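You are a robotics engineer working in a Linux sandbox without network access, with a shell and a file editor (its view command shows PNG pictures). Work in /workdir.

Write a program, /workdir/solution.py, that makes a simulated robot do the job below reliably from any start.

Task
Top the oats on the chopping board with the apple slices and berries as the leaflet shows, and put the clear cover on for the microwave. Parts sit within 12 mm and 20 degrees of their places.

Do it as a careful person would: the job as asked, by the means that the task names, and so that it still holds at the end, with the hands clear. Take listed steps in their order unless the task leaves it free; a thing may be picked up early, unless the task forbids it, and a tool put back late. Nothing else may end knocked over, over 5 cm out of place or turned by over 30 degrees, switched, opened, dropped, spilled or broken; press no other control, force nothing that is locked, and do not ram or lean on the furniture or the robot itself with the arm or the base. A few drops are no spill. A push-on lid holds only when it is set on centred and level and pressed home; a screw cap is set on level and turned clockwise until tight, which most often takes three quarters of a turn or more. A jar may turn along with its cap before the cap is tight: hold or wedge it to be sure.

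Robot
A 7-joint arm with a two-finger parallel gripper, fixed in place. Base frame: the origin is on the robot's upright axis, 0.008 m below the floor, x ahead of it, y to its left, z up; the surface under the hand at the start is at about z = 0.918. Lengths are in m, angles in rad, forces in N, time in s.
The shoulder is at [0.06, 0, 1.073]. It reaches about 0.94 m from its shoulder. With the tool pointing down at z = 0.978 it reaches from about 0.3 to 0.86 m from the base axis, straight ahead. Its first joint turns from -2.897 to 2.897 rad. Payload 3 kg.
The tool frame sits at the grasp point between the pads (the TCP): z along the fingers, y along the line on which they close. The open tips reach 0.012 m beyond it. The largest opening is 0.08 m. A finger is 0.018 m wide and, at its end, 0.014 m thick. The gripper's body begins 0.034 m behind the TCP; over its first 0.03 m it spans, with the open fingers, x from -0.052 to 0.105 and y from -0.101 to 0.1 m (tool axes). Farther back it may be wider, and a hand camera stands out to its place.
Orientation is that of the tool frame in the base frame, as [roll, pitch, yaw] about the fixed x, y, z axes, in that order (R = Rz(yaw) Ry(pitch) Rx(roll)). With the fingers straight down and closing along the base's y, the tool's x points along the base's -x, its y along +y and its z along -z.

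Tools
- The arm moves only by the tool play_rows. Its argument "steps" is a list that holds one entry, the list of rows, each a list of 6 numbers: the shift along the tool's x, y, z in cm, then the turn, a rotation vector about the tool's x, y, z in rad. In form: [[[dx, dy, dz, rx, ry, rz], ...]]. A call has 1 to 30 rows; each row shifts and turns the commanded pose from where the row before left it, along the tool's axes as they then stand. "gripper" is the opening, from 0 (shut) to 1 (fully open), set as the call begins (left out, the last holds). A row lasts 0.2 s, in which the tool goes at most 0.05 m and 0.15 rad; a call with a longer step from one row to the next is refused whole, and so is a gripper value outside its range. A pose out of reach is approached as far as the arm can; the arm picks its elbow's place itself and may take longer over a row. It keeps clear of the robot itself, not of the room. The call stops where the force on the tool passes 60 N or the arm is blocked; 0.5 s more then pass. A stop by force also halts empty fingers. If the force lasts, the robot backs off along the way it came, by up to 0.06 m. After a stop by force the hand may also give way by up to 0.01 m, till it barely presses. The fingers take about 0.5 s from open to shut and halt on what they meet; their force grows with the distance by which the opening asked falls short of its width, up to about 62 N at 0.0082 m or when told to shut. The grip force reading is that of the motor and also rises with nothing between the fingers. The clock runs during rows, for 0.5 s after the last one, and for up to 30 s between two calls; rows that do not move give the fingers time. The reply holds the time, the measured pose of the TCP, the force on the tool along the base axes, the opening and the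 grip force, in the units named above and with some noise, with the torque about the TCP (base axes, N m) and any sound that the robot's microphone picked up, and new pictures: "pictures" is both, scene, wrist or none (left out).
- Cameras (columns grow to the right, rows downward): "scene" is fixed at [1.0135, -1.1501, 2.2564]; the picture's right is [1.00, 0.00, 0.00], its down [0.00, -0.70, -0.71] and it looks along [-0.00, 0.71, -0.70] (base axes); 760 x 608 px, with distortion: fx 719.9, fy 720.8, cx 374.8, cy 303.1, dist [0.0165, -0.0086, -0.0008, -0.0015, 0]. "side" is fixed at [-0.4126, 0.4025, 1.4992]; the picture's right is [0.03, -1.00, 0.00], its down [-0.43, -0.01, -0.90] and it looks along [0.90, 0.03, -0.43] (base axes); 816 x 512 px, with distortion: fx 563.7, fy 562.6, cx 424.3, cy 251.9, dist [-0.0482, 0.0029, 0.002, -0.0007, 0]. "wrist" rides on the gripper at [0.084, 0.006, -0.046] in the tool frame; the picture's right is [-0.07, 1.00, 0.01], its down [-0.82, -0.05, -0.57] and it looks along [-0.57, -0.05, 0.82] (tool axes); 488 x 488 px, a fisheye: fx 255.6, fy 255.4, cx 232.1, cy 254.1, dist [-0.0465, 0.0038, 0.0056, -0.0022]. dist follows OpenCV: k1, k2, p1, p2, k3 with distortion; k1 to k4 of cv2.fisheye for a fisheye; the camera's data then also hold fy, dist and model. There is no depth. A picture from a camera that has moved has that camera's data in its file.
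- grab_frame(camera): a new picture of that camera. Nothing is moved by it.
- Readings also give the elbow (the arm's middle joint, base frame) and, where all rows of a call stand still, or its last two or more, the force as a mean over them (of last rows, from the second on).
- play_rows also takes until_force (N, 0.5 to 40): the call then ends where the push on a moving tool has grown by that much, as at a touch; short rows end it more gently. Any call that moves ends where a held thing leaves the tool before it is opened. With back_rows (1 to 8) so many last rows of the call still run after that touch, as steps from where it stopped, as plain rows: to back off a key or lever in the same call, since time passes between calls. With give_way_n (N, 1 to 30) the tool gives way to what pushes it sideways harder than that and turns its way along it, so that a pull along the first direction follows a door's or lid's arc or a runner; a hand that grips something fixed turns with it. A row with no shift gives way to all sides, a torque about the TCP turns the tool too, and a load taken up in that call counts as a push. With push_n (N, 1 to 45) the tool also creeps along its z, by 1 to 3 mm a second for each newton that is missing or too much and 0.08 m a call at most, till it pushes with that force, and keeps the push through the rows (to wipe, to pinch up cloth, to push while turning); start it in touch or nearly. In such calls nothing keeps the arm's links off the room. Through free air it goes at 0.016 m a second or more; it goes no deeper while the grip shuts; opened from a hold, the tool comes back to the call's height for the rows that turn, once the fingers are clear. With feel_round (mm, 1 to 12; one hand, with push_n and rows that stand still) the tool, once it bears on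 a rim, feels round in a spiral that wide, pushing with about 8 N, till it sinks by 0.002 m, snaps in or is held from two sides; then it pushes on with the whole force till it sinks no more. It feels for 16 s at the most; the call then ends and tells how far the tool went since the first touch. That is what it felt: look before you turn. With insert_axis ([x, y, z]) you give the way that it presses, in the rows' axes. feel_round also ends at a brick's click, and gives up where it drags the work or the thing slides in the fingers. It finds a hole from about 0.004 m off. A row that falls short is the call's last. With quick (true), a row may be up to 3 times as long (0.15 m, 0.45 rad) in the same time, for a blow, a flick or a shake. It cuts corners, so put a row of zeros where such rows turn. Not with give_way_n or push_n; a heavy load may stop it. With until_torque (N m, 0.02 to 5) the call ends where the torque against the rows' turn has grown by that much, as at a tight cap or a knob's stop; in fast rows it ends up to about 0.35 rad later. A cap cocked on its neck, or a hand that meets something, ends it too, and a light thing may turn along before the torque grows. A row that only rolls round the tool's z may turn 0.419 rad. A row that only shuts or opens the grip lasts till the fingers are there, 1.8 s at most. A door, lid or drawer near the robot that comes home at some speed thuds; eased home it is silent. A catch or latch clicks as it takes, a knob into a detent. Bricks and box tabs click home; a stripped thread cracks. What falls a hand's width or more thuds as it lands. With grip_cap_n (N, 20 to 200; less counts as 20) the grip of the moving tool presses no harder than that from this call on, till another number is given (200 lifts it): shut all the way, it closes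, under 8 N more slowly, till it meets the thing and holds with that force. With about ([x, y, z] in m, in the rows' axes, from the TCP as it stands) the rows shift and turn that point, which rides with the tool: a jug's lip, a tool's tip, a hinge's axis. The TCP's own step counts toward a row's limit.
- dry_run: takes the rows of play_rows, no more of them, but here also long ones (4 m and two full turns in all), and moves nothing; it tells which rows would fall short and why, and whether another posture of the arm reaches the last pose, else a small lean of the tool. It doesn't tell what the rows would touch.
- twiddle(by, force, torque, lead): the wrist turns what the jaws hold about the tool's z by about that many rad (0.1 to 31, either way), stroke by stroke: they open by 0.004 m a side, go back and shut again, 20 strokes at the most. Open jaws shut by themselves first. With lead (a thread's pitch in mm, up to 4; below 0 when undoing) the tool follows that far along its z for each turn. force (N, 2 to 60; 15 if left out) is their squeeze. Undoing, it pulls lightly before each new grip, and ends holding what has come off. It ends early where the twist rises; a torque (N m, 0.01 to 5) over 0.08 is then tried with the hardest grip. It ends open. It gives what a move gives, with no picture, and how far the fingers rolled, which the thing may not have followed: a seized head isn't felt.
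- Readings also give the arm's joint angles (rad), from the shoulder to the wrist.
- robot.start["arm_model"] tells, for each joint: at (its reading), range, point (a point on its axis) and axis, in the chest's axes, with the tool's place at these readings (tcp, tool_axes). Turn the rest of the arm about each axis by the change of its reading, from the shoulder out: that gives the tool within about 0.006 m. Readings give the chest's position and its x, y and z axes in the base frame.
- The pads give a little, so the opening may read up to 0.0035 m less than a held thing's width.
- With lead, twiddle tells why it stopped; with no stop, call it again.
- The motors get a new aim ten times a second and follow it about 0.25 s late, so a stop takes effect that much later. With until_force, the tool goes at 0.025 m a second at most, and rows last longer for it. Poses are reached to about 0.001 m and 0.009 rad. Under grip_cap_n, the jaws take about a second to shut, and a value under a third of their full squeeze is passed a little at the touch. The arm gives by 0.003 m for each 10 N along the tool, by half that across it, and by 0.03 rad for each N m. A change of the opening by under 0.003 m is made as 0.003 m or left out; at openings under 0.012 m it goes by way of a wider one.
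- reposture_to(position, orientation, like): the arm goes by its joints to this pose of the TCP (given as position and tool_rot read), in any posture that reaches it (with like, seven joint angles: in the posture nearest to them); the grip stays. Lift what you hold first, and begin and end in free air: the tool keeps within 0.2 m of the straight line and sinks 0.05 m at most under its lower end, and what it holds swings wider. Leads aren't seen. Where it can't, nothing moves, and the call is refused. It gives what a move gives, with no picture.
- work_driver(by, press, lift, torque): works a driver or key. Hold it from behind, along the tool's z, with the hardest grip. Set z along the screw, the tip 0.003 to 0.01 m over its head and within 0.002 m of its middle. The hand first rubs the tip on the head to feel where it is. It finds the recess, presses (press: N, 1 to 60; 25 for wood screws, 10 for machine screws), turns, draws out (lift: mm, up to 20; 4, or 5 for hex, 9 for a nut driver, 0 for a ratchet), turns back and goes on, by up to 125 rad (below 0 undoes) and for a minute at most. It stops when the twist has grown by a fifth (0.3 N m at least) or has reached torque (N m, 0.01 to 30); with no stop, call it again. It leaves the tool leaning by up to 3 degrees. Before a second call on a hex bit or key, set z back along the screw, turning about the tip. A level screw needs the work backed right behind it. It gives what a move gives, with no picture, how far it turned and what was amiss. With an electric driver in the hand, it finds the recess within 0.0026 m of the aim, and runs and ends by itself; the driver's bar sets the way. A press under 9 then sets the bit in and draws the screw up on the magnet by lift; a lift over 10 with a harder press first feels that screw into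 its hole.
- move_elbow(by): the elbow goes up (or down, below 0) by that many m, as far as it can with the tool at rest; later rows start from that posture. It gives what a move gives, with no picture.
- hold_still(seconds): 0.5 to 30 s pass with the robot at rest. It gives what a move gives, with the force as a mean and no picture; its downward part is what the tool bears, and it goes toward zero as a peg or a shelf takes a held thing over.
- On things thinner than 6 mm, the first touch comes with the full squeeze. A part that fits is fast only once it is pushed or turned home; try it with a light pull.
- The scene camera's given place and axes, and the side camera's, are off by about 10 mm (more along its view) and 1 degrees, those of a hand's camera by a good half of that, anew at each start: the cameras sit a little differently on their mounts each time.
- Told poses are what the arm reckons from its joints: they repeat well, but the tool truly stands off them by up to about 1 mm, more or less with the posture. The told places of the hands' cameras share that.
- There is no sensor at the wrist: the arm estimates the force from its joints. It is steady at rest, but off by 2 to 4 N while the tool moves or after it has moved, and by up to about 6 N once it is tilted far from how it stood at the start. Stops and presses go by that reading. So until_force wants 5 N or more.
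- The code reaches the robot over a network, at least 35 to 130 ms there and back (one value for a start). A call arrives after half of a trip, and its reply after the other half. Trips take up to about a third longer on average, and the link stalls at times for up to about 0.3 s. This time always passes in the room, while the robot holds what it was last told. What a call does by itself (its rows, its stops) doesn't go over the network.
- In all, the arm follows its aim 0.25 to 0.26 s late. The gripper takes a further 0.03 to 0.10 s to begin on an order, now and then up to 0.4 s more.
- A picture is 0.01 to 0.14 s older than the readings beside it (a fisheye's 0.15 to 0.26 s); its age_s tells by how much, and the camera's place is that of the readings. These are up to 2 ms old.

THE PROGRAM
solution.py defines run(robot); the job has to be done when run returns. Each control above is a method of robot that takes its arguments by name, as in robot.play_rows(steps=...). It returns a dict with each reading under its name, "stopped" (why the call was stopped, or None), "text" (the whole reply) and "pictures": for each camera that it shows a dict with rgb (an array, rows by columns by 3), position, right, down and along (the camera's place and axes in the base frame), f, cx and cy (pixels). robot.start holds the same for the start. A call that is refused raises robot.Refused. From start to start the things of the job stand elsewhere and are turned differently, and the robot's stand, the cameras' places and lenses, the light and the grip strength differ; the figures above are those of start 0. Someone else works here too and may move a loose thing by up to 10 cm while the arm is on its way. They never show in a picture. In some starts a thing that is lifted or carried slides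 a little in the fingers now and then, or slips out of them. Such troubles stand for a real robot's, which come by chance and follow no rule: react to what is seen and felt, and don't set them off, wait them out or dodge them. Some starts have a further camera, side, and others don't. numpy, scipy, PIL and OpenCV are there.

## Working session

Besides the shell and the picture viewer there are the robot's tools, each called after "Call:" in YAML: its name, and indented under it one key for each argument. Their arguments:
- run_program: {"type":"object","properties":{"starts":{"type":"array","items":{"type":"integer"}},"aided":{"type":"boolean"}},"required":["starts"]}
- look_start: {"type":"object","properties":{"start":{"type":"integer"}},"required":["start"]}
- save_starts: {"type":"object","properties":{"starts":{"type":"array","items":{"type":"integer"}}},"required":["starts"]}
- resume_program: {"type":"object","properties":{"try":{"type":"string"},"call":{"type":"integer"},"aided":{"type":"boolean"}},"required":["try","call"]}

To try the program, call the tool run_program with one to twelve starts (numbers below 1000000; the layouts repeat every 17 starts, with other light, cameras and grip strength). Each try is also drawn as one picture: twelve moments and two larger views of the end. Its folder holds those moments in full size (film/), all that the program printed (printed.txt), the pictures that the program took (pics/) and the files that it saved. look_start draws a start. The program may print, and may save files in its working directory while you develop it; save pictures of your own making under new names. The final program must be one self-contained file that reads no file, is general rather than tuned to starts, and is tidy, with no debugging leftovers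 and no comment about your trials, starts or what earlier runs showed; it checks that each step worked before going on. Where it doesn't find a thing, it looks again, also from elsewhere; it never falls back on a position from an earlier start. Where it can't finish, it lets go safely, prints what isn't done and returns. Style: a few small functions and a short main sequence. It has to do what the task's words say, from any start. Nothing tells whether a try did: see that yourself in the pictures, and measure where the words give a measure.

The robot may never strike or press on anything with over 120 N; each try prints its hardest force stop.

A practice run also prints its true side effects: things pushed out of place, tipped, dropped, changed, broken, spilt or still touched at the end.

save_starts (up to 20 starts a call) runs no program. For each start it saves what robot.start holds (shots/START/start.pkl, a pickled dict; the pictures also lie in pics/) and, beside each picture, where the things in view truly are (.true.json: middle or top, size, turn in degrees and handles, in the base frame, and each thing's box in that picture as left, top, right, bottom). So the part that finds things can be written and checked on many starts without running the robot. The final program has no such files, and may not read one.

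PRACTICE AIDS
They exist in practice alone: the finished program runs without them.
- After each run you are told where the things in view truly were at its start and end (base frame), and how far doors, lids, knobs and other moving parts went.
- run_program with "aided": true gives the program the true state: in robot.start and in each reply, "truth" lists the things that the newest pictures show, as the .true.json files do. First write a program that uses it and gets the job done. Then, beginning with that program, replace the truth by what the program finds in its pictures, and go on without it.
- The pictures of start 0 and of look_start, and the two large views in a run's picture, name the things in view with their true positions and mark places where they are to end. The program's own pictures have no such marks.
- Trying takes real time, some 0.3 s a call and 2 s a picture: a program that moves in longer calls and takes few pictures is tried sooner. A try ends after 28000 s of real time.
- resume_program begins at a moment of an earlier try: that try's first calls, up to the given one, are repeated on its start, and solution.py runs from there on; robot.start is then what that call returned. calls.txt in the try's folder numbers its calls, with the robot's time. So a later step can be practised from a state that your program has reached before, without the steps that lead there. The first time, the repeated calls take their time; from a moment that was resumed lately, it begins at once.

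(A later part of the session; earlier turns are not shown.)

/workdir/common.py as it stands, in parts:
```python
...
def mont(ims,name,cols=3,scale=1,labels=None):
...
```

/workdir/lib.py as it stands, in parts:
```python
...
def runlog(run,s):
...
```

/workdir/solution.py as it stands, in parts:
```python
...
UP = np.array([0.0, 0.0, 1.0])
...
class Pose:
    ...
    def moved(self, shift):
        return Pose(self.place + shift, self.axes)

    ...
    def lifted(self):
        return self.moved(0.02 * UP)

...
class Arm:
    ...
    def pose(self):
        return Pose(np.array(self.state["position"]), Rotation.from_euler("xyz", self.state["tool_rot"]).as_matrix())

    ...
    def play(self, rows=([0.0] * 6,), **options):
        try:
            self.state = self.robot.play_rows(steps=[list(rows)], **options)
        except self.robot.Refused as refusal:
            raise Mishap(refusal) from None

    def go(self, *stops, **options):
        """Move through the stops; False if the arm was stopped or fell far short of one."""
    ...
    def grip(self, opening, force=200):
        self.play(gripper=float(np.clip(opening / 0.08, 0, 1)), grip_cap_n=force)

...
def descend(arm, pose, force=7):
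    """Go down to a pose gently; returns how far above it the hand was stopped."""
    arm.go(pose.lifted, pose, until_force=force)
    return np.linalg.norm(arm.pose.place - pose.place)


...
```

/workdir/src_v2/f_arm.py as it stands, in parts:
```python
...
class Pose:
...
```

```bash
cd /workdir && cat src/h_handle.py src/i_job.py
```

```text
# ---------------------------------------------------------------- handling

ALL_ROUND = np.arange(24) * np.pi / 12
# Heading, width and cost: across a slice, or by its ends, square or askew.
SLICE_GRIPS = [(half + heading, width, cost) for half in (0, np.pi) for heading, width, cost in
               ((0, 0.018, 0), (np.pi / 2, 0.046, 0), (1.25, 0.044, 0.4), (1.89, 0.044, 0.4),
                (1.0, 0.041, 1.5), (2.14, 0.041, 1.5))]


@dataclass
class Grasp:
    pose: Pose
    width: float  # of the thing between the pads
    slack: float  # how much wider the jaws come in
    cost: float

    @property
    def opening(self):
        return self.width + self.slack


@dataclass
class Goal:
    place: np.ndarray
    axes: np.ndarray
    cost: float = 0.0


def fruit_grasps(fruit):
    """Grasps in which the fruit's widest spot lies on the pads, more or less deep and aside."""
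    kind = fruit.kind
    grips = [(heading, 2 * kind.radius, 0) for heading in ALL_ROUND] if kind.ball else SLICE_GRIPS
    depths = (0.004, 0.0065, 0.008) if kind.ball else (0.004, 0.007, 0.01)
    for (heading, width, awkward), pitch in itertools.product(grips, np.arange(-3, 7) * 0.15):
        axes = fruit.axes @ tool_axes(heading, pitch)
        spot = fruit.place + fruit.axes @ (0.003 * (kind is SLICE) * UP - 0.004 * (width > 0.03) * np.array(kind.skin))
        for depth, aside, slack in itertools.product(depths, (0, -0.0035, 0.0035, -0.006, 0.006), (0.013, 0.006)):
            cost = awkward + 0.4 * abs(pitch) + 60 * (depth - 0.004) + 0.3 * (slack < 0.01)
            cost += (1 + 3 * awkward) * (aside / 0.0075) ** 2
            yield Grasp(Pose(spot - axes @ [aside, 0, depth], axes), width, slack, cost)


def ways_to_take(thing):
    if thing.kind is COVER:
        for heading in ALL_ROUND:
            yield Grasp(Pose(thing.place - 0.005 * UP, thing.axes @ tool_axes(heading)), 0.028, 0.02, 0)
    elif thing.kind is BOWL:
        for angle, side in itertools.product(ALL_ROUND, (1, -1)):
            rim = thing.axes @ (0.0735 * direction(angle) + 0.002 * UP)
            pose = Pose(thing.place + rim, thing.axes @ tool_axes(angle + side * np.pi / 2, 0, 0.2 * side))
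            yield Grasp(pose, 0.004, 0.018, 0)
    else:
        yield from fruit_grasps(thing)


def pose_costs(kitchen, poses, opening, but):
    """What it costs to go down to each of these poses; the things in but do not count."""
    costs = np.array([strain(pose) + strain(pose.hover) / 2 for pose in poses])
    costs += [kitchen.memory.misgiving(pose) for pose in poses]
    for share in (0, 0.4, 0.7):
        possible = np.flatnonzero(np.isfinite(costs))
        if len(possible):
            on_the_way = [poses[i].moved(share * (poses[i].hover.place - poses[i].place)) for i in possible]
            costs[possible] += kitchen.crowding(on_the_way, kitchen.arm.hand(opening), but)
    return costs


def ranked_grasps(kitchen, thing, but=()):
    grasps = list(ways_to_take(thing))
    for opening in {grasp.opening for grasp in grasps}:
        alike = [grasp for grasp in grasps if grasp.opening == opening]
        for grasp, cost in zip(alike, pose_costs(kitchen, [grasp.pose for grasp in alike], opening, [thing, *but])):
            grasp.cost += cost + 0.01 * abs(wrist_turn(grasp.pose) - np.pi / 4)
    return sorted((grasp for grasp in grasps if np.isfinite(grasp.cost)), key=lambda grasp: grasp.cost)


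def ranked_releases(kitchen, thing, grasp, goals):
    """(cost, tool pose) of the best few ways to set down the grasped thing at one of the goals."""
    in_tool = (thing.place - grasp.pose.place) @ grasp.pose.axes
    holds = [(thing.axes.T @ grasp.pose.axes, 0)]
    if thing.kind.ball and span(grasp.pose.axes[:, 2]) > 0.1:
        holds.append((tool_axes(0), 1))
    options = [(goal.cost + cost, Pose(goal.place - goal.axes @ axes @ in_tool, goal.axes @ axes))
               for axes, cost in holds for goal in goals]
    costs = pose_costs(kitchen, [pose for _, pose in options], grasp.width + 0.003, [thing])
    costs += [cost + 0.01 * abs(wrist_turn(pose) - wrist_turn(grasp.pose)) for cost, pose in options]
    return [(costs[i], options[i][1]) for i in np.argsort(costs)[:3] if np.isfinite(costs[i])]


def plan(kitchen, thing, grasps, goals):
    """The best of the ranked grasps, with its release, that is within the arm's reach; or None."""
    options, tried = [], []
    for grasp in grasps:
        if len(options) > 8 and grasp.cost + min(goal.cost for goal in goals) > min(option[0] for option in options):
            break
        in_tool = np.round([UP, thing.place - grasp.pose.place] @ grasp.pose.axes, 4).tolist()
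        if not thing.kind.ball or tried.count(in_tool) < 2:
            tried.append(in_tool)
            options += [(grasp.cost + cost, grasp, pose) for cost, pose in ranked_releases(kitchen, thing, grasp, goals)]
    for _, grasp, release in sorted(options, key=lambda option: option[0])[:20]:
        down, on = ([pose.hover.eased, pose.hover, pose] for pose in (grasp.pose, release))
        if kitchen.arm.reaches(*down, *down[1::-1], *on):
            return grasp, release
    return None


def descend(arm, pose, force=7):
    """Go down to a pose gently; returns how far above it the hand was stopped."""
    arm.go(pose.lifted, pose, until_force=force)
    return np.linalg.norm(arm.pose.place - pose.place)


def back_off(kitchen, opening):
    arm = kitchen.arm
    arm.grip(opening)
    kitchen.held, kitchen.load = None, np.zeros((0, 3))
    arm.go(arm.pose.lifted, arm.pose.hover)


def take(kitchen, thing, grasp):
    arm, opening = kitchen.arm, grasp.opening
    arm.grip(opening)
    kitchen.travel(grasp.pose.hover)
    if not kitchen.glance(thing):
        raise Mishap(f"the {thing.kind.name} is no longer where it was")
    if descend(arm, grasp.pose) < 0.003:
        if thing.kind.ball:
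            arm.pinch(grasp.width)
        else:
            arm.grip(0, 60 if thing.kind is BOWL else 20)
    if not arm.holds or abs(arm.opening - grasp.width) > 0.006:
        back_off(kitchen, opening)
        kitchen.memory.bad_poses.append(grasp.pose)
        raise Mishap(f"the {thing.kind.name} was not gripped")
    kitchen.held, kitchen.load = thing, (thing.hull - arm.pose.place) @ arm.pose.axes


def set_down(kitchen, thing, grasp, release, goals):
    """Bring the held thing to its place; where that fails, measure the bowl again and replan."""
    arm, bowl, confirmed = kitchen.arm, kitchen.bowl, False
    for _ in range(3):
        kitchen.travel(release.hover)
        sure = confirmed or span(release.place - bowl.place) > BOWL_RADIUS
        if sure or kitchen.glance_at_bowl():
            if descend(arm, release) > 0.008 and arm.holds:
                kitchen.memory.bad_poses.append(release)
            elif sure or thing.kind is COVER or kitchen.glance_at_bowl(unclear=0.3):
                return
            arm.go(arm.pose.lifted, release.hover)
        before = bowl.place
        kitchen.inspect_bowl()
        confirmed = span(bowl.place - before) < 0.003
        _, release = (ranked_releases(kitchen, thing, grasp, goals()) or [(0, grasp.pose)])[0]
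    raise Mishap(f"the {thing.kind.name} could not be set down")


def carry(kitchen, thing, goals):
    """Move a thing to one of the goals(); False if the hand has no way to do that."""
    planned = plan(kitchen, thing, ranked_grasps(kitchen, thing), goals())
    if not planned:
        return False
    (grasp, release), arm = planned, kitchen.arm
    kitchen.carried.append(thing)
    try:
        take(kitchen, thing, grasp)
        if not arm.go(grasp.pose.lifted, grasp.pose.hover):
            raise Mishap(f"the {thing.kind.name} was not lifted")
        set_down(kitchen, thing, grasp, release, goals)
    except Mishap:
        if kitchen.held and (arm.holds or thing.kind.ball):  # a berry may be held unfelt
            arm.go(*kitchen.route(arm.pose, grasp.pose.hover))
            descend(arm, grasp.pose if arm.holds else grasp.pose.lifted)
        raise
    finally:
        if kitchen.held:
            thing.place = arm.pose.place + arm.pose.axes @ grasp.pose.axes.T @ (thing.place - grasp.pose.place)
            back_off(kitchen, grasp.width + (0.003 if thing.kind.ball else 0.007))
    return True


def free_goals(kitchen, thing, least_cost=0.0):
    """Roomy places on the board, for a slice to be laid flat or a thing to be out of the way."""
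    counter, kind = kitchen.counter, thing.kind
    spots = counter.grid(*counter.board_half - max(0.035, 0.8 * kind.radius), 0.01).reshape(-1, 3)
    others = [other for other in kitchen.things if other is not thing and not kitchen.in_bowl(other)]
    gaps = np.array([counter.leeway(spots)] + [span(spots - other.place) - other.kind.radius for other in others])
    costs = 3 * tightness((gaps - kind.radius + 0.01) / 0.09).sum(0) + span(spots - thing.place)
    costs += least_cost - costs.min()
    rolls = {-1.5: 0, 1.5: 0, -1.15: 0.3, 1.15: 0.3, 0: 2} if kind in (SKIN_DOWN, SKIN_UP) else {0: 0}
    goals = []
    for _ in range(6):
        best = costs.argmin()
        for yaw, roll in itertools.product(ALL_ROUND[::3], rolls):
            place = spots[best] + (kind.height + (0.003 if roll else 0.001)) * UP
            goals.append(Goal(place, turn(yaw * UP) @ turn([roll, 0, 0]), costs[best] + rolls[roll]))
        costs[span(spots - spots[best]) < 0.05] = np.inf
    return goals


def set_aside(kitchen, thing):
    return carry(kitchen, thing, lambda: free_goals(kitchen, thing))


def bowl_goal(kitchen, urgent=None):
    """A better place for the bowl, if it does not stand firmly or keeps the hand from some fruit."""
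    counter, bowl = kitchen.counter, kitchen.bowl
    loose = [thing for thing in kitchen.things if thing is not bowl and not kitchen.in_bowl(thing)]
    spots = counter.grid(*counter.board_half - 0.03, 0.015).reshape(-1, 3) + BOWL_HEIGHT * UP
    spots = np.r_[[bowl.place], spots[span(spots - bowl.place) < 0.13]]
    costs = 1.2 + 1.5 * any(map(kitchen.in_bowl, kitchen.fruit)) + 15 * span(spots - bowl.place) + 30 * np.maximum(0.045 - counter.inset(spots), 0)
    costs[0] = 9 * (span(bowl.lean) > 0 or counter.inset(bowl.place) < 0.02)
    for thing in loose:
        nearest = span(np.linspace(np.broadcast_to(bowl.place, spots.shape), spots, 8) - thing.place).min(0)
        costs[nearest < min(0.07 + thing.kind.radius, nearest[0])] = np.inf
        if thing.kind is not COVER:
            grasps = ranked_grasps(kitchen, thing, [bowl, *kitchen.fruit])
            grasps = grasps[::len(grasps) // 150 + 1]
            costs += [min(grasp_cost_beside(kitchen.arm, grasps, Thing(BOWL, spot)), 20 if thing is urgent else 4)
                      for spot in spots]
    return Goal(spots[costs.argmin()], turn(bowl.yaw * UP)) if costs.argmin() else None


def grasp_cost_beside(arm, grasps, bowl):
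    least = np.inf
    for grasp in itertools.takewhile(lambda grasp: grasp.cost < least, grasps):
        room = bowl.room(grasp.pose.place + arm.hand(grasp.opening) @ grasp.pose.axes.T).min()
        least = min(least, grasp.cost + 1.5 * tightness(room))
    return least


def slide_bowl(kitchen, goal):
    """Slide the bowl by its rim; to get it over the board's edge, its leading side is raised."""
    arm, bowl = kitchen.arm, kitchen.bowl
    way = (goal.place - bowl.place) * [1, 1, 0]
    grasps, rise = ranked_grasps(kitchen, bowl), 0.002
    if kitchen.counter.inset(bowl.place) < 0:
        rise = 0.016
        grasps = [grasp for grasp in grasps if (grasp.pose.place - bowl.place) @ way > 0.06 * span(way)]
    planned = plan(kitchen, bowl, grasps, [goal])
    if not planned:
        return False
    grasp, release = planned
    take(kitchen, bowl, grasp)
    arm.go(release.moved(rise * UP - way), release.moved(rise * UP), until_force=20)
    arm.go(arm.pose.at_height(release.place[2]), until_force=20)
    back_off(kitchen, grasp.opening)
    kitchen.inspect_bowl()
    return True


def clear_way(kitchen, thing):
    """Move the neighbour that keeps the hand from a thing."""
    near = [other for other in kitchen.things if other is not thing and span(other.place - thing.place) < 0.13 + other.kind.radius]
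    gains = [min([grasp.cost for grasp in ranked_grasps(kitchen, thing, [other])] + [9 + span(other.place - thing.place) - other.kind.radius])
             for other in near]
    for other in (near[i] for i in np.argsort(gains)):
        if other is kitchen.bowl:
            goal = bowl_goal(kitchen, thing)
            if goal and slide_bowl(kitchen, goal):
                return
        elif kitchen.in_bowl(other) == kitchen.in_bowl(thing):
            kitchen.inspect(other)
            if set_aside(kitchen, other):
                return
    raise Mishap(f"the hand cannot get at the {thing.kind.name}")


# ---------------------------------------------------------------- the job

# The leaflet's steps: kind, distance from the bowl's middle, and angle in its drawing from above.
# Slices lie along their radius, with the skin to the anticlockwise side.
LEAFLET = [(SLICE, 0.039, 90), (SLICE, 0.039, 210), (SLICE, 0.039, 330), (RASPBERRY, 0.0, 82),
           (BLACKBERRY, 0.044, 150), (BLACKBERRY, 0.044, 270), (BLACKBERRY, 0.044, 30)]
MOST_SURVEYS, MOST_MOVES = 12, 20


def pattern(bowl):
    """The fruit as the leaflet shows it, in the order of its steps."""
    models = []
    for kind, radius, degrees in LEAFLET:
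        angle = np.radians(degrees)
        offset = bowl.axes @ (radius * direction(angle) + (kind.height - OATS_DEPTH) * UP)
        models.append(Thing(kind, bowl.place + offset, bowl.yaw + angle, bowl.lean))
    return models


def sits_as(fruit, model, share=0.65):
    """Whether the fruit lies like the model, within this share of what the task allows."""
    off = np.linalg.norm(fruit.place - model.place) / 0.012
    turned = Rotation.from_matrix(fruit.axes.T @ model.axes).magnitude() / np.radians(20)
    return fruit.kind is model.kind and off < share and (fruit.kind.ball or turned < share)


def in_place(fruit, bowl, **tolerance):
    return any(sits_as(fruit, model, **tolerance) for model in pattern(bowl))


def topping_goals(model):
    """A fruit's place, or as second best a little off it; slices leave the fingers room in the middle."""
    if model.kind is SLICE:
        return [Goal(model.place + model.axes @ [0.002, 0, drop], model.axes, 150 * drop) for drop in (0.001, 0.004)]
    shifts = [0.001 * UP, *circle(0.0035, 0.001, 6) @ model.axes.T, 0.012 * UP, 0.015 * UP]
    return [Goal(model.place + shift, turn((model.yaw + yaw) * UP), 100 * span(shift) + 150 * shift[2])
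            for yaw, shift in itertools.product(ALL_ROUND, shifts)]


def next_fruit(kitchen, kind):
    """Of the fruit of this kind that is not in place, the one to take next."""
    def reluctance(fruit):
        awkward = min([grasp.cost for grasp in ranked_grasps(kitchen, fruit)] + [3])
        return awkward - fruit.quality - 5 * kitchen.in_bowl(fruit)

    spare = [fruit for fruit in kitchen.fruit
             if fruit.kind.name == kind.name and not in_place(fruit, kitchen.bowl)]
    if not spare:
        raise Mishap(f"no {kind.name} was found")
    return min(spare, key=reluctance)


def regrip_goals(kitchen, fruit, model):
    """Places to take the fruit from anew; a slice should then be free for a grip across it."""
    goals = free_goals(kitchen, fruit, 1.2 + 2 * kitchen.carried.count(fruit))
    if model.kind is SLICE:
        flat = [Thing(SLICE, goal.place, bearing(goal.axes @ fruit.kind.skin) - np.pi / 2) for goal in goals]
        poses = [Pose(each.place + 0.007 * UP, each.axes @ tool_axes(heading))
                 for each in (model, *flat) for heading in (0, np.pi)]
        at_model, *at_goals = np.minimum(pose_costs(kitchen, poses, 0.028, [fruit]), 2).reshape(-1, 2)
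        for goal, costs in zip(goals, at_goals):
            goal.cost += (costs + at_model).min()
    return goals


def serve(kitchen, step):
    """Bring this step's fruit to its place, or to where it can be gripped better."""
    def goals():
        model = pattern(kitchen.bowl)[step]
        return regrip_goals(kitchen, fruit, model) + (topping_goals(model) if fruit.kind is model.kind else [])

    fruit = next_fruit(kitchen, LEAFLET[step][0])
    if not kitchen.in_bowl(fruit):
        kitchen.inspect(fruit)
    if not carry(kitchen, fruit, goals):
        clear_way(kitchen, fruit)
    kitchen.inspect_bowl()


def uncover(kitchen):
    """Take off a cover that has come to lie on the bowl."""
    if span(kitchen.cover.place - kitchen.bowl.place) < 0.12:
        kitchen.inspect(kitchen.cover)
        set_aside(kitchen, kitchen.cover)


def settle_bowl(kitchen):
    for _ in range(2):
        goal = bowl_goal(kitchen)
        if not (goal and slide_bowl(kitchen, goal)):
            break


def top_oats(kitchen):
    for _ in range(MOST_MOVES):
        steps = [step for step, model in enumerate(pattern(kitchen.bowl))
                 if not any(sits_as(fruit, model) for fruit in kitchen.fruit)]
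        kitchen.memory.undone = [LEAFLET[step][0] for step in steps] + [COVER]
        if not steps:
            return
        serve(kitchen, steps[0])
    raise Mishap("the fruit does not stay in place")


def put_cover_on(kitchen):
    """The cover is let go just over its seat, since pressing it on would jolt the bowl."""
    def goals():
        place = bowl.place + (COVER_SEAT + 0.003) * bowl.axes[:, 2]
        return [Goal(place, bowl.axes @ turn(yaw * UP)) for yaw in ALL_ROUND[::2]]

    bowl, cover = kitchen.bowl, kitchen.cover
    for _ in range(3):
        kitchen.inspect(cover)
        if carry(kitchen, cover, goals):
            break
        clear_way(kitchen, cover)


def check_dish(kitchen):
    bowl, cover = kitchen.bowl, kitchen.cover
    views = kitchen.inspect(cover)
    miss = cover.place - bowl.place - COVER_SEAT * bowl.axes[:, 2]
    if span(miss) > 0.0055 or abs(miss[2]) > 0.003:
        raise Mishap("the cover does not sit on the bowl")
    if not all(in_place(fruit, bowl, share=0.9) for fruit in kitchen.fruit_in_bowl(views, 0.15)):
        raise Mishap("some fruit has shifted under the cover")
    kitchen.memory.undone = []


def run(robot):
    arm, memory = Arm(robot), Memory(undone=[kind for kind, _, _ in LEAFLET] + [COVER])
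    for _ in range(MOST_SURVEYS):
        try:
            kitchen = Kitchen(arm, memory)
            uncover(kitchen)
            kitchen.take_stock()
            settle_bowl(kitchen)
            top_oats(kitchen)
            put_cover_on(kitchen)
            check_dish(kitchen)
            break
        except Mishap as mishap:
            print(f"Looking again: {mishap}.")
    withdraw(arm)
    undone = ", ".join(kind.name for kind in memory.undone)
    print(f"Not in place: {undone}." if undone else "The oats are topped and covered.")
```

```bash
cd /workdir && cat t19.py; cat lib.py; cat dev.py; cat ev.py; cat lg.py; cat ed.py; ls runs | tail -20; cat common.py
```

```text
from lib import *
import os
D=runlog('027',111); View.mount_error=np.zeros(6); ims=[D['L'][i]['pic']['rgb'] for i in (1,2)]
for n in (3,7,9): print(spot_board(vs(D,range(n))))
V=vs(D,range(3)); print([t for t in truth_in(D,range(9)) if 'board' in t['name']])
g=level_grid(np.array([.4,.3,.932]),0,.73,.73,.003); w=np.nanmean([woodiness(v.colours(g)) for v in V],0); ims.append(np.clip(np.nan_to_num(w-np.nanmedian(w))*100+100,0,255).astype(np.uint8)[::-1])
for s,n0,n1 in ((108,102,109),(114,81,90)):
    D=runlog('027',s); i=[i for i,l in enumerate(D['L']) if n0<l['n']<n1][0]; ims.append(D['L'][i]['pic']['rgb'])
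    for j in (i-1,i,i+2,i+8): print(s,j,[(t['centre'],t['yaw']) for t in D['L'][j]['truth'] if 'slice' in t['name']])
D=runlog('027',117); i=[i for i,l in enumerate(D['L']) if l['n']<150][-1]; ims.append(D['L'][i]['pic']['rgb'])
if os.path.exists('v/rel.png'): os.remove('v/rel.png')
mont(ims[:6],'rel',3,1)
from common import *
import glob,time,sys
exec(''.join(open(f).read() for f in sorted(glob.glob('/workdir/src/*.py'))))
def vs(D,idx):
    return [View(D['L'][i]['pic'],D['L'][i]['p'],D['L'][i]['R'],0.016) for i in idx]
np.set_printoptions(suppress=True,precision=3,linewidth=200)
show=lambda M: np.clip(np.nan_to_num(np.exp(M)-8),0,255).astype(np.uint8)
KIND={'apple slice':SLICE,'raspberry':RASPBERRY,'blackberry':BLACKBERRY,'oat bowl':BOWL,'microwave cover':COVER}
def true_thing(t):
    k=KIND[t['name']]; p=np.array(t['centre']); tl=t.get('tilt',0) or 0
    if k is SLICE and tl>60: k=SKIN_DOWN if tl<150 else SLICE
    if k in (BOWL,COVER): p[2]+=k.height/2
    return Thing(k,p,np.radians(t['yaw']+180*(tl>150))),tl
class FakeArm(Arm):
    def __init__(s): s.state=dict(position=[.4,.4,1.1],tool_rot=[np.pi,0,np.pi],grip_width=.03,grasp_force=0); s.lens=np.array([.09,0,-.045])
    def reaches(s,*a): return True
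def fake(s):
    import os
    D=data(s); k=Kitchen.__new__(Kitchen); k.arm=FakeArm(); k.held=None; k.load=np.zeros((0,3)); k.memory=Memory([]); k.carried=[]
    f=f'/workdir/data/counter{s}.pkl'; k.counter=Counter.__new__(Counter)
    if not os.path.exists(f):
        View.mount_error=np.zeros(6); V=vs(D,range(14)); C=Counter(V,spot_board(V[:3])[0]); pickle.dump(vars(C),open(f,'wb'))
    vars(k.counter).update(pickle.load(open(f,'rb'))); View.mount_error=D['fix']
    T=[true_thing(t)[0] for t in D['S'] if t['name'] in KIND]
    k.bowl=[t for t in T if t.kind is BOWL][0]; k.cover=[t for t in T if t.kind is COVER][0]; k.fruit=[t for t in T if t.kind not in (BOWL,COVER)]
    return k,D
def pp(p):
    e=np.degrees(Rotation.from_matrix(p.axes).as_euler('ZYX')); return f"z{p.place[2]:.4f} h{e[0]:.0f} p{-e[1]:.0f} w{np.degrees(wrist_turn(p)):.0f}"
def why(k,t):
    best=[]
    for g in ways_to_take(t):
        P=np.array([g.pose.place+u*(g.pose.hover.place-g.pose.place)+k.arm.hand(g.width+g.slack)@g.pose.axes.T for u in (0,.4,.7)]).reshape(1,-1,3)
        r=[x.min() for x in k.counter.rooms(P)+[x.room(P) for x in k.things if x is not t]]; r=np.r_[r[:5],min(r[5:])]
        if np.isfinite(strain(g.pose)+strain(g.pose.hover)): best.append((r.min(),pp(g.pose)[8:],g.width,tuple(np.minimum(r,9).round(1).tolist())))
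    lf=-((t.place-k.counter.leaflet_foot)@direction(k.counter.ahead))
    return f"\n      {t.kind.name} r{span(t.place-SHOULDER):.3f} inset{k.counter.inset(t.place):.3f} bowl{span(t.place-k.bowl.place):.3f} leaf{lf:.3f} {max(best)[1:] if best else 'unreach'}\n"
def runlog(run,s):
    D=pickle.load(open(glob.glob(f'/workdir/runs/{run}_start{s}/log.pkl')[0],'rb')); View.mount_error=D['fix']
    S=[];prev=False
    for i,l in enumerate(D['L']):
        on='survey_views' in l['tag']
        if on and not prev: S.append([])
        if on: S[-1].append(i)
        prev=on
    D['surveys']=S; return D
def truth_in(D,idx):
    T={}
    for i in idx:
        for t in D['L'][i]['truth'] or []: T[(t['name'],tuple(np.round(t['centre'],2)))]=t
    return list(T.values())


# ======== development wrapper
import pickle, sys, traceback
_LOG=[]; _T={'truth':[], 'all':[]}
np.set_printoptions(suppress=True,precision=4,linewidth=200)
_N={'bowl':'oat bowl','cover':'microwave cover'}
def _d(t):
    s=f"{t.kind.name[:5]}{'(skin)' if t.kind is SKIN_DOWN else '(skinup)' if t.kind is SKIN_UP else ''} {t.place.round(4)} y{np.degrees(t.yaw):.0f} l{np.degrees(span(t.lean)):.0f} q{t.quality:.2f}"
    c=[x for x in _T['truth'] if x['name']==_N.get(t.kind.name,t.kind.name)]
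    if c:
        x=min(c,key=lambda x:span(x['centre']-t.place)); p=t.place-(t.axes[:,2]*t.kind.height/2 if t.kind in (BOWL,COVER) else 0)
        s+=f" err{((p-x['centre'])*1000).round(1)} tilt{x.get('tilt')}"
    return s
def _p(p):
    e=np.degrees(Rotation.from_matrix(p.axes).as_euler('ZYX')); return f"{p.place.round(4)} h{e[0]:.0f} p{-e[1]:.0f} r{np.degrees(wrap(np.radians(e[2])-np.pi)):.0f} w{np.degrees(wrist_turn(p)):.0f}"
def _wrap(obj,name,after):
    f=getattr(obj,name) if obj else globals()[name]
    def g(*a,**k):
        r=f(*a,**k); after(r,*a,**k); return r
    setattr(obj,name,g) if obj else globals().__setitem__(name,g)
_T['n']=0
def _play(r,arm,rows=None,**k):
    s=arm.state; _T['n']+=1
    if s.get('truth') and 'pictures' in k: _T['truth']=s['truth']
    if s['stopped']: print('  STOP',_T['n'],s['stopped'],s['position'],s['force'],s['grip_width'],s['grasp_force'])
    if 'gripper' in k: print(f"  g{k['gripper']*80:.1f}>{s['grip_width']*1000:.1f}@{s['grasp_force']}",end='')
_wrap(Arm,'play',_play)
def _look(r,arm,**k):
    _LOG.append(dict(tag=[f.name for f in traceback.extract_stack() if f.name not in('g','_look')][-3:],pic=arm.state['pictures']['wrist'],p=arm.pose.place,R=arm.pose.axes,truth=arm.state.get('truth'),w=arm.opening,n=_T['n'],t=arm.state['time'],f=arm.state['grasp_force']))
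_wrap(Arm,'look',_look)
def _reach(r,arm,*s):
    _T['n']+=1
    if not r: print('  unreachable',_p(s[1]),_p(s[-1]))
_wrap(Arm,'reaches',_reach)
_wrap(Arm,'go',lambda r,a,*s,**k: r or a.state['stopped'] or traceback.extract_stack()[-3].name=='survey_views' or print('\n  SHORT',traceback.extract_stack()[-3].name,_p(a.pose),'for',_p(s[-1]),a.state['joint angles']))
_wrap(Kitchen,'measure',lambda r,k,v,t: print(f'\n  m{len(_LOG)}',_d(r),end=''))
_wrap(Kitchen,'take_stock',lambda r,k: print('\nSURVEY',_T['n'],round(k.counter.z,4),round(np.degrees(k.counter.ahead)),*['\n   '+_d(t).split(' err')[0] for t in k.things]))
_fit=fit
def _keep(r,*a,**k): _T['fit']=r
_wrap(None,'fit',_keep)
def _slid(k):
    t=k.held; c=[x for x in _T['truth'] if t and x['name']==_N.get(t.kind.name,t.kind.name)]
    if not c: return ''
    x=min(c,key=lambda x:np.linalg.norm(x['centre']-k.arm.pose.place)); d=((x['centre']-k.arm.pose.place)@k.arm.pose.axes-_T['in'])*1000
    return f' SLID{d.round(0)}' if np.linalg.norm(d[[0,2]])>2.8 else ''
def _took(r,k,t,g): _T['in']=(t.place-(t.axes[:,2]*t.kind.height/2 if t.kind in (BOWL,COVER) else 0)-k.arm.pose.place)@k.arm.pose.axes
_wrap(None,'take',_took)
_wrap(Kitchen,'glance_at_bowl',lambda r,k,**a: print((f' B{len(_LOG)}False' if not r else ' B')+_slid(k),end=''))
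_wrap(Kitchen,'glance',lambda r,k,t,*a: t.kind is BOWL or print(f'\n  glance{len(_LOG)}',r if not isinstance(r,float) else round(r*1000,1),_d(_T['fit']),'grip',k.arm.opening,k.arm.state['grasp_force']))
_wrap(None,'plan',lambda r,k,t,gs,g: print('\nPLAN',_T['n'],'t',k.arm.state['time'],t.kind.name,r and f"{_p(r[0].pose)} wd{r[0].width} sl{r[0].slack} c{r[0].cost:.2f} -> {_p(r[1])}"))
_wrap(None,'descend',lambda r,arm,p,*a: print('  down',((arm.pose.place-p.place)*1000).round(1),arm.state['force'],end=''))
_run=run
def run(robot):
    out=sys.stdout; sys.stdout=open('log.txt','w')
    try: _run(robot)
    except Exception: traceback.print_exc(file=sys.stdout)
    finally:
        sys.stdout.close(); sys.stdout=out; pickle.dump(dict(L=_LOG,fix=View.mount_error,end=[robot.grab_frame(camera=c).get('truth') for c in ('wrist','scene')]),open('log.pkl','wb'))
    import re
    print(' / '.join(re.findall(r'(?:Looking again|Not in place|Nothing is|The oats are|\w*Error).*',open('log.txt').read()))[-700:])
"""judge aided runs from the last truth in their logs"""
import sys,glob,pickle,numpy as np,re
def judge(T,ahead):
    g=lambda n:[t for t in T if t['name']==n]; b=np.array(g('oat bowl')[0]['centre']); out=[]; ok=True
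    for n,r,a,z in [('apple slice',.039,k*120,.0275) for k in range(3)]+[('raspberry',0,0,.03)]+[('blackberry',.044,60+k*120,.0305) for k in range(3)]+[('microwave cover',0,0,.0575)]:
        a+=ahead; p=b+[r*np.cos(np.radians(a)),r*np.sin(np.radians(a)),z]; t=min(g(n) or [dict(centre=b*0,yaw=0)],key=lambda t:np.linalg.norm(t['centre']-p))
        e=np.linalg.norm(t['centre']-p)*1000; tl=t.get('tilt') or 0; y=(t['yaw']-a+180+180*(tl>170))%360-180 if 'slice' in n else 0
        ok&=e<12 and abs(y)<20 and ('berry' in n or tl<10 or tl>170) and ('cover' not in n or abs(t['centre'][2]-p[2])<.003)
        out.append(f"{n[0]}{e:.0f}"+(f"/{y:.0f}d" if abs(y)>3 else '')+(f"/t{tl}" if tl else ''))
    return ('OK  ' if ok else 'FAIL ')+' '.join(out)
if __name__=='__main__':
  for d in sorted(glob.glob(f'runs/{sys.argv[1]}_*'),key=lambda d:int(re.findall(r'start(\d+)',d)[0])):
    D=pickle.load(open(d+'/log.pkl','rb')); txt=open(d+'/log.txt').read(); T=[t for e in D['end'] for t in e or []]
    for l in D['L'][::-1]:
        have={t['name'] for t in T}; T+=[t for t in l['truth'] or [] if t['name'] not in have]
    print(d[9:],judge(T,[t for t in T if t['name']=='oat bowl'][0]['yaw']+90) if T else '','| pinch',' '.join(re.findall(r'g(?:1\d|2[012])\.\d>(\d+\.\d@(?:[1-9]\d*\.\d))',txt)),'|',''.join(x[0] for x in re.findall(r'PLAN \d+ t \S+ (\w+)',txt.replace('bowl','Obowl'))),'stops',txt.count('STOP'),'unreach',txt.count('unreach'))
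"""compact view of a log: hides lines that are as expected"""
import sys,re,glob
d=glob.glob(f'runs/{sys.argv[1]}_start{sys.argv[2]}')[0]
for l in open(d+'/log.txt').read().split('\n'):
    if not l.strip(): continue
    m=re.search(r'q(\S+) err\[(.*?)\]',l)
    if m and 'Look' not in l and 'False' not in l and max(abs(float(x)) for x in m[2].split())<3 and float(m[1])>(.3 if 'glance' in l else .62): continue
    if re.fullmatch(r'(  g\S+)+',l) : continue
    if re.match(r'   \w',l) and ' 0.9[78]' and re.search(r' 0\.9[789]\d* *\]',l) and 'bowl' not in l and 'cover' not in l: continue
    l=re.sub(r'down \[\s*-?0\.\d*\s+-?0\.\d*\s+-?0\.\d*\s*\] \[.*?\]','dn',l)
    l=re.sub(r'; the commanded pose[^\[]*',' ',l).replace('stopped in ','').replace(' r-0','').replace(' r0','').replace(' p-0','').replace(' y0 l0','')
    l=re.sub(r'(\d\.\d{3})\d',r'\1',l); l=re.sub(r' +',' ',l)
    print(l[:260],end='' if l.startswith('PLAN') and 'None' not in l else '\n')
def _f(f): return f if '.' in f else f'/workdir/src/{f}.py'
def edit(f,a,b):
    s=open(_f(f)).read(); assert s.count(a)==1,(f,a,s.count(a)); open(_f(f),'w').write(s.replace(a,b))
def between(f,a,b,new):
    s=open(_f(f)).read(); i=s.index(a); j=s.index(b,i) if b else len(s); open(_f(f),'w').write(s[:i]+new+s[j:])
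021_start118
022_start118
023_start118
024_start118
025_start113
026_start102
026_start104
026_start105
026_start106
026_start109
026_start110
027_start103
027_start107
027_start108
027_start111
027_start112
027_start113
027_start114
027_start115
027_start117
import pickle,json,numpy as np
def load(i):
    d=pickle.load(open(f'/workdir/shots/{i}/start.pkl','rb'))
    T={}
    for c in d['pictures']:
        for t in json.load(open(f'/workdir/shots/{i}/pics/000_{c}.true.json'))['things']:
            T[(t['name'],tuple(t['centre']))]=t
    return d,[T[k] for k in sorted(T)]
import cv2
def mont(ims,name,cols=3,scale=1,labels=None):
    ims=[cv2.resize(m,None,fx=scale,fy=scale,interpolation=cv2.INTER_CUBIC if scale>1 else cv2.INTER_AREA) if scale!=1 else m.copy() for m in ims]
    ims=[np.ascontiguousarray(m if m.ndim==3 else np.dstack([m]*3)) for m in ims]
    if labels is not None:
        for m,l in zip(ims,labels): cv2.putText(m,str(l),(3,14),0,.5,(0,255,255),1)
    H=max(m.shape[0] for m in ims);W=max(m.shape[1] for m in ims)
    ims=[np.pad(m,((0,H-m.shape[0]),(0,W-m.shape[1]),(0,0))) for m in ims]
    while len(ims)%cols: ims.append(ims[0]*0)
    cv2.imwrite(f'/workdir/v/{name}.png',np.vstack([np.hstack(ims[i:i+cols]) for i in range(0,len(ims),cols)])[...,::-1])
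ALL=list(range(17))+[24,31,33]
def data(s):
    D=pickle.load(open(f'/workdir/data/{s}.pkl','rb')); D['get']=lambda n:[t for t in D['S'] if t['name']==n]; return D
```

```bash
cd /workdir && python3 lg.py 027 108 | head -60
```

```text
SURVEY 36 0.909 47 
 bowl [0.489 0.420 0.990] y323 l0 q0.85 
 cover [0.360 0.540 0.989] q0.82 
 raspb [0.747 0.320 0.919] q0.91 
 apple [0.532 0.528 0.931] y293 l0 q0.98 
 apple [0.685 0.425 0.917] y295 l0 q0.98 
 apple [0.609 0.262 0.931] y76 l0 q0.93 
 black [0.543 0.191 0.920] q0.91 
 black [0.378 0.363 0.920] q0.90 
 black [0.335 0.401 0.920] q0.81
PLAN 37 t 72.3 bowl [0.561 0.411 0.992] h-97 r-11 w44 wd0.004 sl0.018 c0.00 -> [0.548 0.404 0.992] h-97 r-11 w43 g22.0>22.0@0.0 B dn g0.0>4.0@23.8 g22.0>22.0@0.0
PLAN 66 t 127.1 apple slice [0.609 0.263 0.938] h-103 w52 wd0.018 sl0.013 c0.00 -> [0.501 0.447 0.992] h-127 w8 dn g0.0>17.6@19.7 B dn B g25.0>24.7@0.0
PLAN 102 t 174.9 apple slice [0.682 0.424 0.924] h-136 w10 wd0.044 sl0.013 c0.46 -> [0.656 0.380 0.939] h-27 w121 STOP 109 row 1: the force on the tool changed by as much as was asked [0.682, 0.423, 0.930] [1.2, 0.4, 1.0] 0.058 4.2
 down [-0.1 -0.4 6.6] [1.2, 0.4, 1.0] g57.0>58.1@3.2Looking again: the apple slice was not gripped.
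 SHORT withdraw [0.681 0.423 1.144] h-136 w10 for [0.682 0.423 1.198 ] h-136 p0 w10 [0.557, 0.927, 0.148, 0.456, -0.12, 1.763, -0.145]
SURVEY 148 0.910 47 
 bowl [0.476 0.414 0.991] y323 l0 q0.85 
 cover [0.360 0.539 0.990] q0.82 
 raspb [0.746 0.320 0.920] q0.92 
 apple [0.692 0.420 0.918] y289 l0 q0.99 
 apple [0.532 0.527 0.932] y293 l0 q0.97 
 apple(skin) [0.666 0.448 0.918] y230 l0 q0.90 
 black [0.542 0.191 0.921] q0.92 
 black [0.379 0.363 0.921] q0.90 
 black [0.335 0.401 0.921] q0.80
PLAN 155 t 283.9 apple slice [0.527 0.526 0.940] h-157 p17 w-25 wd0.046 sl0.013 c0.99 -> [0.592 0.269 0.941] h-90 p17 w63 dn g0.0>44.5@18.8 dn g53.0>53.3@0.1
PLAN 188 t 334.6 apple slice [0.593 0.275 0.939] h165 w-42 wd0.018 sl0.013 c0.02 -> [0.500 0.447 0.993] h-127 w8 dn g0.0>17.6@17.8 B dn B g25.0>24.7@0.1
PLAN 225 t 386.5 apple slice None
PLAN 239 t 399.4 apple slice [0.669 0.447 0.935 ] h110 p38 r14 w-102 wd0.044 sl0.013 c2.89 -> [0.628 0.309 0.949] h117 p43 w-92 dn g0.0>46.4@18.5 dn g51.0>50.6@0.0
PLAN 276 t 455.9 apple slice [0.631 0.31 0.941] h135 p52 w-74 wd0.046 sl0.013 c0.56 -> [0.627 0.303 0.942] h-90 p-34 w62 dn g0.0>44.5@18.2 STOP 289 row 7: the held thing left the tool [0.653, 0.271, 1.020] [4.3, 0.2, 0.4] 0.012 0.1
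 g53.0>52.6@0.1Looking again: row 7: the held thing left the tool 
SURVEY 330 0.909 47 
 bowl [0.476 0.414 0.990] y323 l0 q0.82 
 cover [0.360 0.54 0.989] q0.83 
 raspb [0.746 0.320 0.920] q0.92 
 apple [0.692 0.421 0.917] y290 l0 q0.97 
 apple [0.692 0.247 0.917] y63 l0 q0.96 
 black [0.542 0.192 0.920] q0.91 
 black [0.378 0.363 0.920] q0.91 
 black [0.335 0.400 0.920] q0.82
PLAN 344 t 582.6 apple slice [0.692 0.247 0.924] h-117 w41 wd0.018 sl0.013 c0.00 -> [0.435 0.419 0.992] h-7 w125 dn g0.0>17.8@19.4 B dn B g25.0>24.8@0.1
PLAN 382 t 632.6 apple slice [0.688 0.420 0.924] h38 w185 wd0.044 sl0.013 c0.92 -> [0.650 0.386 0.939] h-27 w120 dn g0.0>42.5@18.4 dn g51.0>51.3@0.1
PLAN 419 t 682.6 apple slice [0.652 0.384 0.938] h-136 w11 wd0.018 sl0.013 c0.03 -> [0.492 0.376 0.992] h-67 w72 dn g0.0>17.6@18.7 B dn B g25.0>24.7@0.2
PLAN 456 t 735.9 raspberry [0.749 0.319 0.924] h-30 p9 w125 wd0.021 sl0.013 c0.35 -> [0.477 0.408 0.992] h-75 p9 w61 dn g27.0>26.6@0.1 g24.2>23.8@0.1 g21.4>21.1@1.7 B dn B g24.0>24.1@0.0
PLAN 500 t 802.6 blackberry [0.543 0.192 0.924] h-120 w38 wd0.022 sl0.013 c0.00 -> [0.459 0.455 0.992] h-67 w64 dn g28.0>28.1@0.1 g25.7>25.0@0.2 g22.6>22.3@0.8 B dn B g25.0>25.4@0.0
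PLAN 541 t 855.0 blackberry [0.334 0.399 0.924] h-135 p-9 w-11 wd0.022 sl0.013 c0.09 -> [0.449 0.379 0.992] h-127 p-9 w9 dn g28.0>28.4@0.0 g26.0>25.4@0.1 g23.0>22.3@0.0 g27.3>27.4@0.0 g25.0>24.5@0.1 g22.1>21.4@0.6 g26.4>26.5@0.1 g24.1>23.6@0.1 g21.2>21.1@1.0 B dn B g25.0>25.0@0.1
PLAN 588 t 914.5 blackberry [0.375 0.360 0.928] h-135 p-26 w-4 wd0.022 sl0.013 c0.71 -> [0.523 0.409 0.996] h-7 p-26 w132 dn g28.0>28.1@0.1 g25.7>25.0@0.1 g22.6>22.0@0.0 g27.0>27.0@0.1 g24.6>23.9@0.0 g21.5>21.2@0.4 g26.2>26.3@0.0 g23.9>23.2@0.1 g20.8>20.9@1.4 B dn B g25.0>24.8@0.1
PLAN 632 t 975.3 cover [0.360 0.540 0.984] h-75 w44 wd0.028 sl0.02 c0.00 -> [0.476 0.414 1.045] h-82 w53 dn g0.0>25.0@18.2 B dn g35.0>34.9@0.1
 m167 apple [0.492 0.376 0.984] y292 l0 q0.43 err[ 0. -0.2 0.9] tilt0
 m167 black [0.518 0.410 0.987] q0.58 err[0.5 0.2 0.9] tilt0
 m167 black [0.448 0.379 0.987] q0.57 err[-0.1 -0.5 0.9] tilt0
 m167 black [0.459 0.454 0.987] q0.46 err[ 0.1 -0.4 0.9] tilt51The oats are topped and covered.
```

```bash
cd /workdir && export OMP_NUM_THREADS=1 OPENBLAS_NUM_THREADS=1 && cat > t20.py <<'E'
from lib import *
D=runlog('027',108); idx=[i for i,l in enumerate(D['L']) if 66<l['n']<113]
for i in idx:
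    l=D['L'][i]
    c=[t for t in l['truth'] if 'slice' in t['name']]
    t=min(c,key=lambda t:np.linalg.norm(t['centre']-l['p'])) if c else None
    print(i,l['n'],l['tag'][-2:],round(l['w'],4),l['f'],t and (((t['centre']-l['p'])@l['R']*1000).round(1),t['yaw'],t.get('tilt')), round(np.degrees(Pose(l['p'],l['R']).heading)))
mont([D['L'][i]['pic']['rgb'][180:,100:400] for i in idx[:12]],'rel',4,1,labels=idx[:12])
E
python3 t20.py; sed -n 66,112p runs/027_start108/calls.txt | cut -c1-150
```

```text
24 69 ['take', 'glance'] 0.031 0.1 (array([-0.8,  0.8, 92.1]), 77.0, 0) -103
25 77 ['set_down', 'glance_at_bowl'] 0.0176 19.9 (array([-0.6,  0.8,  7.1]), 53.0, 1) -127
26 80 ['set_down', 'glance_at_bowl'] 0.0176 19.9 (array([-0.4,  0.2,  7.1]), 53.0, 1) -127
27 85 ['inspect', 'look_round'] 0.0247 0.1 (array([-0.5,  3.7,  7.2]), 60.0, 17) -120
28 87 ['inspect', 'look_round'] 0.0247 0.0 (array([-0.8,  2.9,  7.3]), 90.0, 17) -90
29 89 ['inspect', 'look_round'] 0.0247 0.1 (array([-0.8,  3.1,  7.5]), 90.0, 17) -90
30 93 ['inspect', 'look_round'] 0.0247 0.0 (array([-0.9,  3.7,  7.8]), 120.0, 17) -60
31 97 ['inspect', 'look_round'] 0.0247 0.0 (array([-0.7,  3.3,  7.2]), -150.0, 17) 30
32 101 ['inspect', 'look_round'] 0.0247 0.1 (array([-0.7,  3.3,  7. ]), -149.0, 17) 30
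33 107 ['take', 'glance'] 0.0567 0.0 (array([-0.8, 19.9,  8.2]), 45.0, 2) -136
66 128.4 s dry_run
67 129.4 s play_rows
68 131.1 s play_rows
69 131.9 s play_rows
70 135.3 s play_rows
71 136.7 s play_rows
72 137.9 s play_rows
73 138.8 s play_rows
74 139.8 s play_rows
75 141.4 s play_rows
76 142.2 s play_rows
77 143.0 s play_rows
78 146.4 s play_rows
79 147.8 s play_rows
80 148.6 s play_rows
81 149.8 s play_rows
82 150.6 s play_rows
83 151.6 s play_rows
84 153.1 s play_rows
85 153.9 s play_rows
86 155.8 s play_rows
87 156.6 s play_rows
88 157.8 s play_rows
89 158.7 s play_rows
90 162.1 s play_rows
91 162.9 s play_rows
92 163.7 s play_rows
93 164.6 s play_rows
94 165.4 s play_rows
95 169.3 s play_rows
96 170.3 s play_rows
97 171.1 s play_rows
98 172.0 s play_rows
99 173.2 s play_rows
100 174.0 s play_rows
101 174.9 s play_rows
102 176.4 s dry_run
103 177.4 s play_rows
104 178.2 s play_rows
105 183.9 s play_rows
106 184.9 s play_rows
107 185.7 s play_rows
108 189.0 s play_rows
109 190.7 s play_rows
110 191.6 s play_rows
111 192.5 s play_rows
112 193.6 s play_rows
```

View /workdir/v/rel.png

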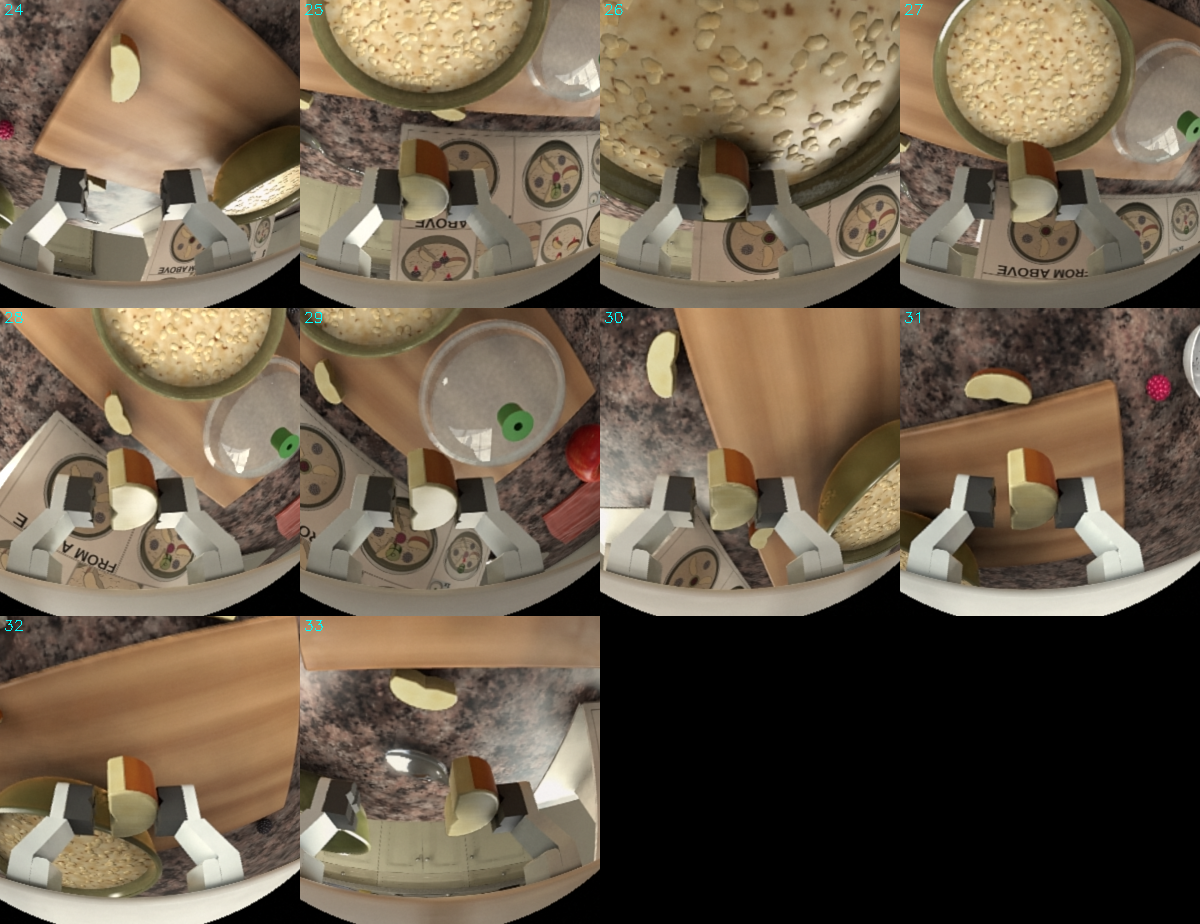

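```bash
cd /workdir; cat > exp/e14.py <<'E'

def run(robot):
    arm=Arm(robot); P=arm.pose
    def rep(tag):
        arm.play(pictures='wrist'); c=[t for t in arm.state['truth'] if 'slice' in t['name']]
        t=min(c,key=lambda t:np.linalg.norm(t['centre']-arm.pose.place)); d=((t['centre']-arm.pose.place)@arm.pose.axes*1000).round(1)
        print(tag,d,t.get('tilt'),arm.opening,arm.state['grasp_force']); return d[2]<20
    rep('start'); arm.grip(.025); rep('open'); arm.go(P.lifted.lifted)
    if not rep('lift'): return
    for k in range(2):
        arm.grip(0,20); rep('regrip'); descend(arm,P); arm.grip(.025); arm.go(P.lifted.lifted)
        if not rep('lift'): return
    descend(arm,P.moved(-.003*UP)); rep('press'); arm.go(P.lifted.lifted)
    if not rep('lift'): return
E
cat src/*.py exp/e14.py > solution.py; ls runs/027_start108
```

```text
calls.txt
film
film.png
log.pkl
log.txt
pics
printed.txt
solution.py
```

Call:
resume_program:
  try: "027_start108"
  call: 80
  aided: true

```text
start 108: the program ran to its end; ended at 173 s after 24 calls; force stops 0; side effects: bk apple0 is still touched; picture: runs/028_start108/film.png
truly, at the start (base frame, m): oat bowl middle [0.489, 0.421, 0.956], turned -37.0 degrees; apple slice middle [0.61, 0.264, 0.931], turned 77.0 degrees; blackberry middle [0.543, 0.193, 0.92], turned -65.0 degrees; apple slice middle [0.686, 0.426, 0.918], turned -65.0 degrees; blackberry middle [0.378, 0.363, 0.921], turned 115.0 degrees; apple slice middle [0.533, 0.528, 0.931], turned -67.0 degrees; blackberry middle [0.335, 0.399, 0.921], turned -137.0 degrees; raspberry middle [0.747, 0.321, 0.92], turned 16.0 degrees; microwave cover middle [0.361, 0.541, 0.956], turned -35.0 degrees; chopping board middle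 [0.474, 0.445, 0.916], turned -43.0 degrees
truly, at the end (base frame, m): oat bowl middle [0.477, 0.415, 0.956], turned -37.0 degrees; apple slice middle [0.498, 0.449, 1.022], turned 53.0 degrees; blackberry middle [0.543, 0.193, 0.92], turned -65.0 degrees; apple slice middle [0.686, 0.426, 0.918], turned -65.0 degrees; blackberry middle [0.378, 0.363, 0.921], turned 115.0 degrees; apple slice middle [0.533, 0.528, 0.931], turned -67.0 degrees; blackberry middle [0.335, 0.399, 0.921], turned -137.0 degrees; raspberry middle [0.747, 0.321, 0.92], turned 16.0 degrees; microwave cover middle [0.361, 0.541, 0.956], turned -35.0 degrees; chopping board middle [0.474, 0.445, 0.916], turned -43.0 degrees; spoon middle [0.742, 0.541, 0.918], turned -86.0 degrees; leaflet middle [0.516, 0.738, 1.035], turned -43.0 degrees; apple middle [0.207, 0.616, 0.942], turned -124.0 degrees; quarter-cup measure middle [0.836, 0.302, 0.921], turned 11.0 degrees; breakfast bowl middle [0.89, 0.446, 0.943], turned -124.0 degrees
start [-0.1 -0.   7.3] 1 0.0176 19.7
open [-0.5  2.9  7.2] 5 0.0247 0.0
lift [-1.1  3.3  6.9] 5 0.0247 0.0
regrip [-0.7  0.5  6.9] 5 0.0184 18.9
lift [-0.8  3.7  7.3] 5 0.0254 0.1
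regrip [-1.   0.1  7.2] 5 0.0184 18.0
lift [-0.8  4.   7.2] 5 0.0254 0.0
press [-0.7  3.6  6.6] 5 0.0254 0.7
lift [-0.8  3.9  6.8] 4 0.0254 0.0
```

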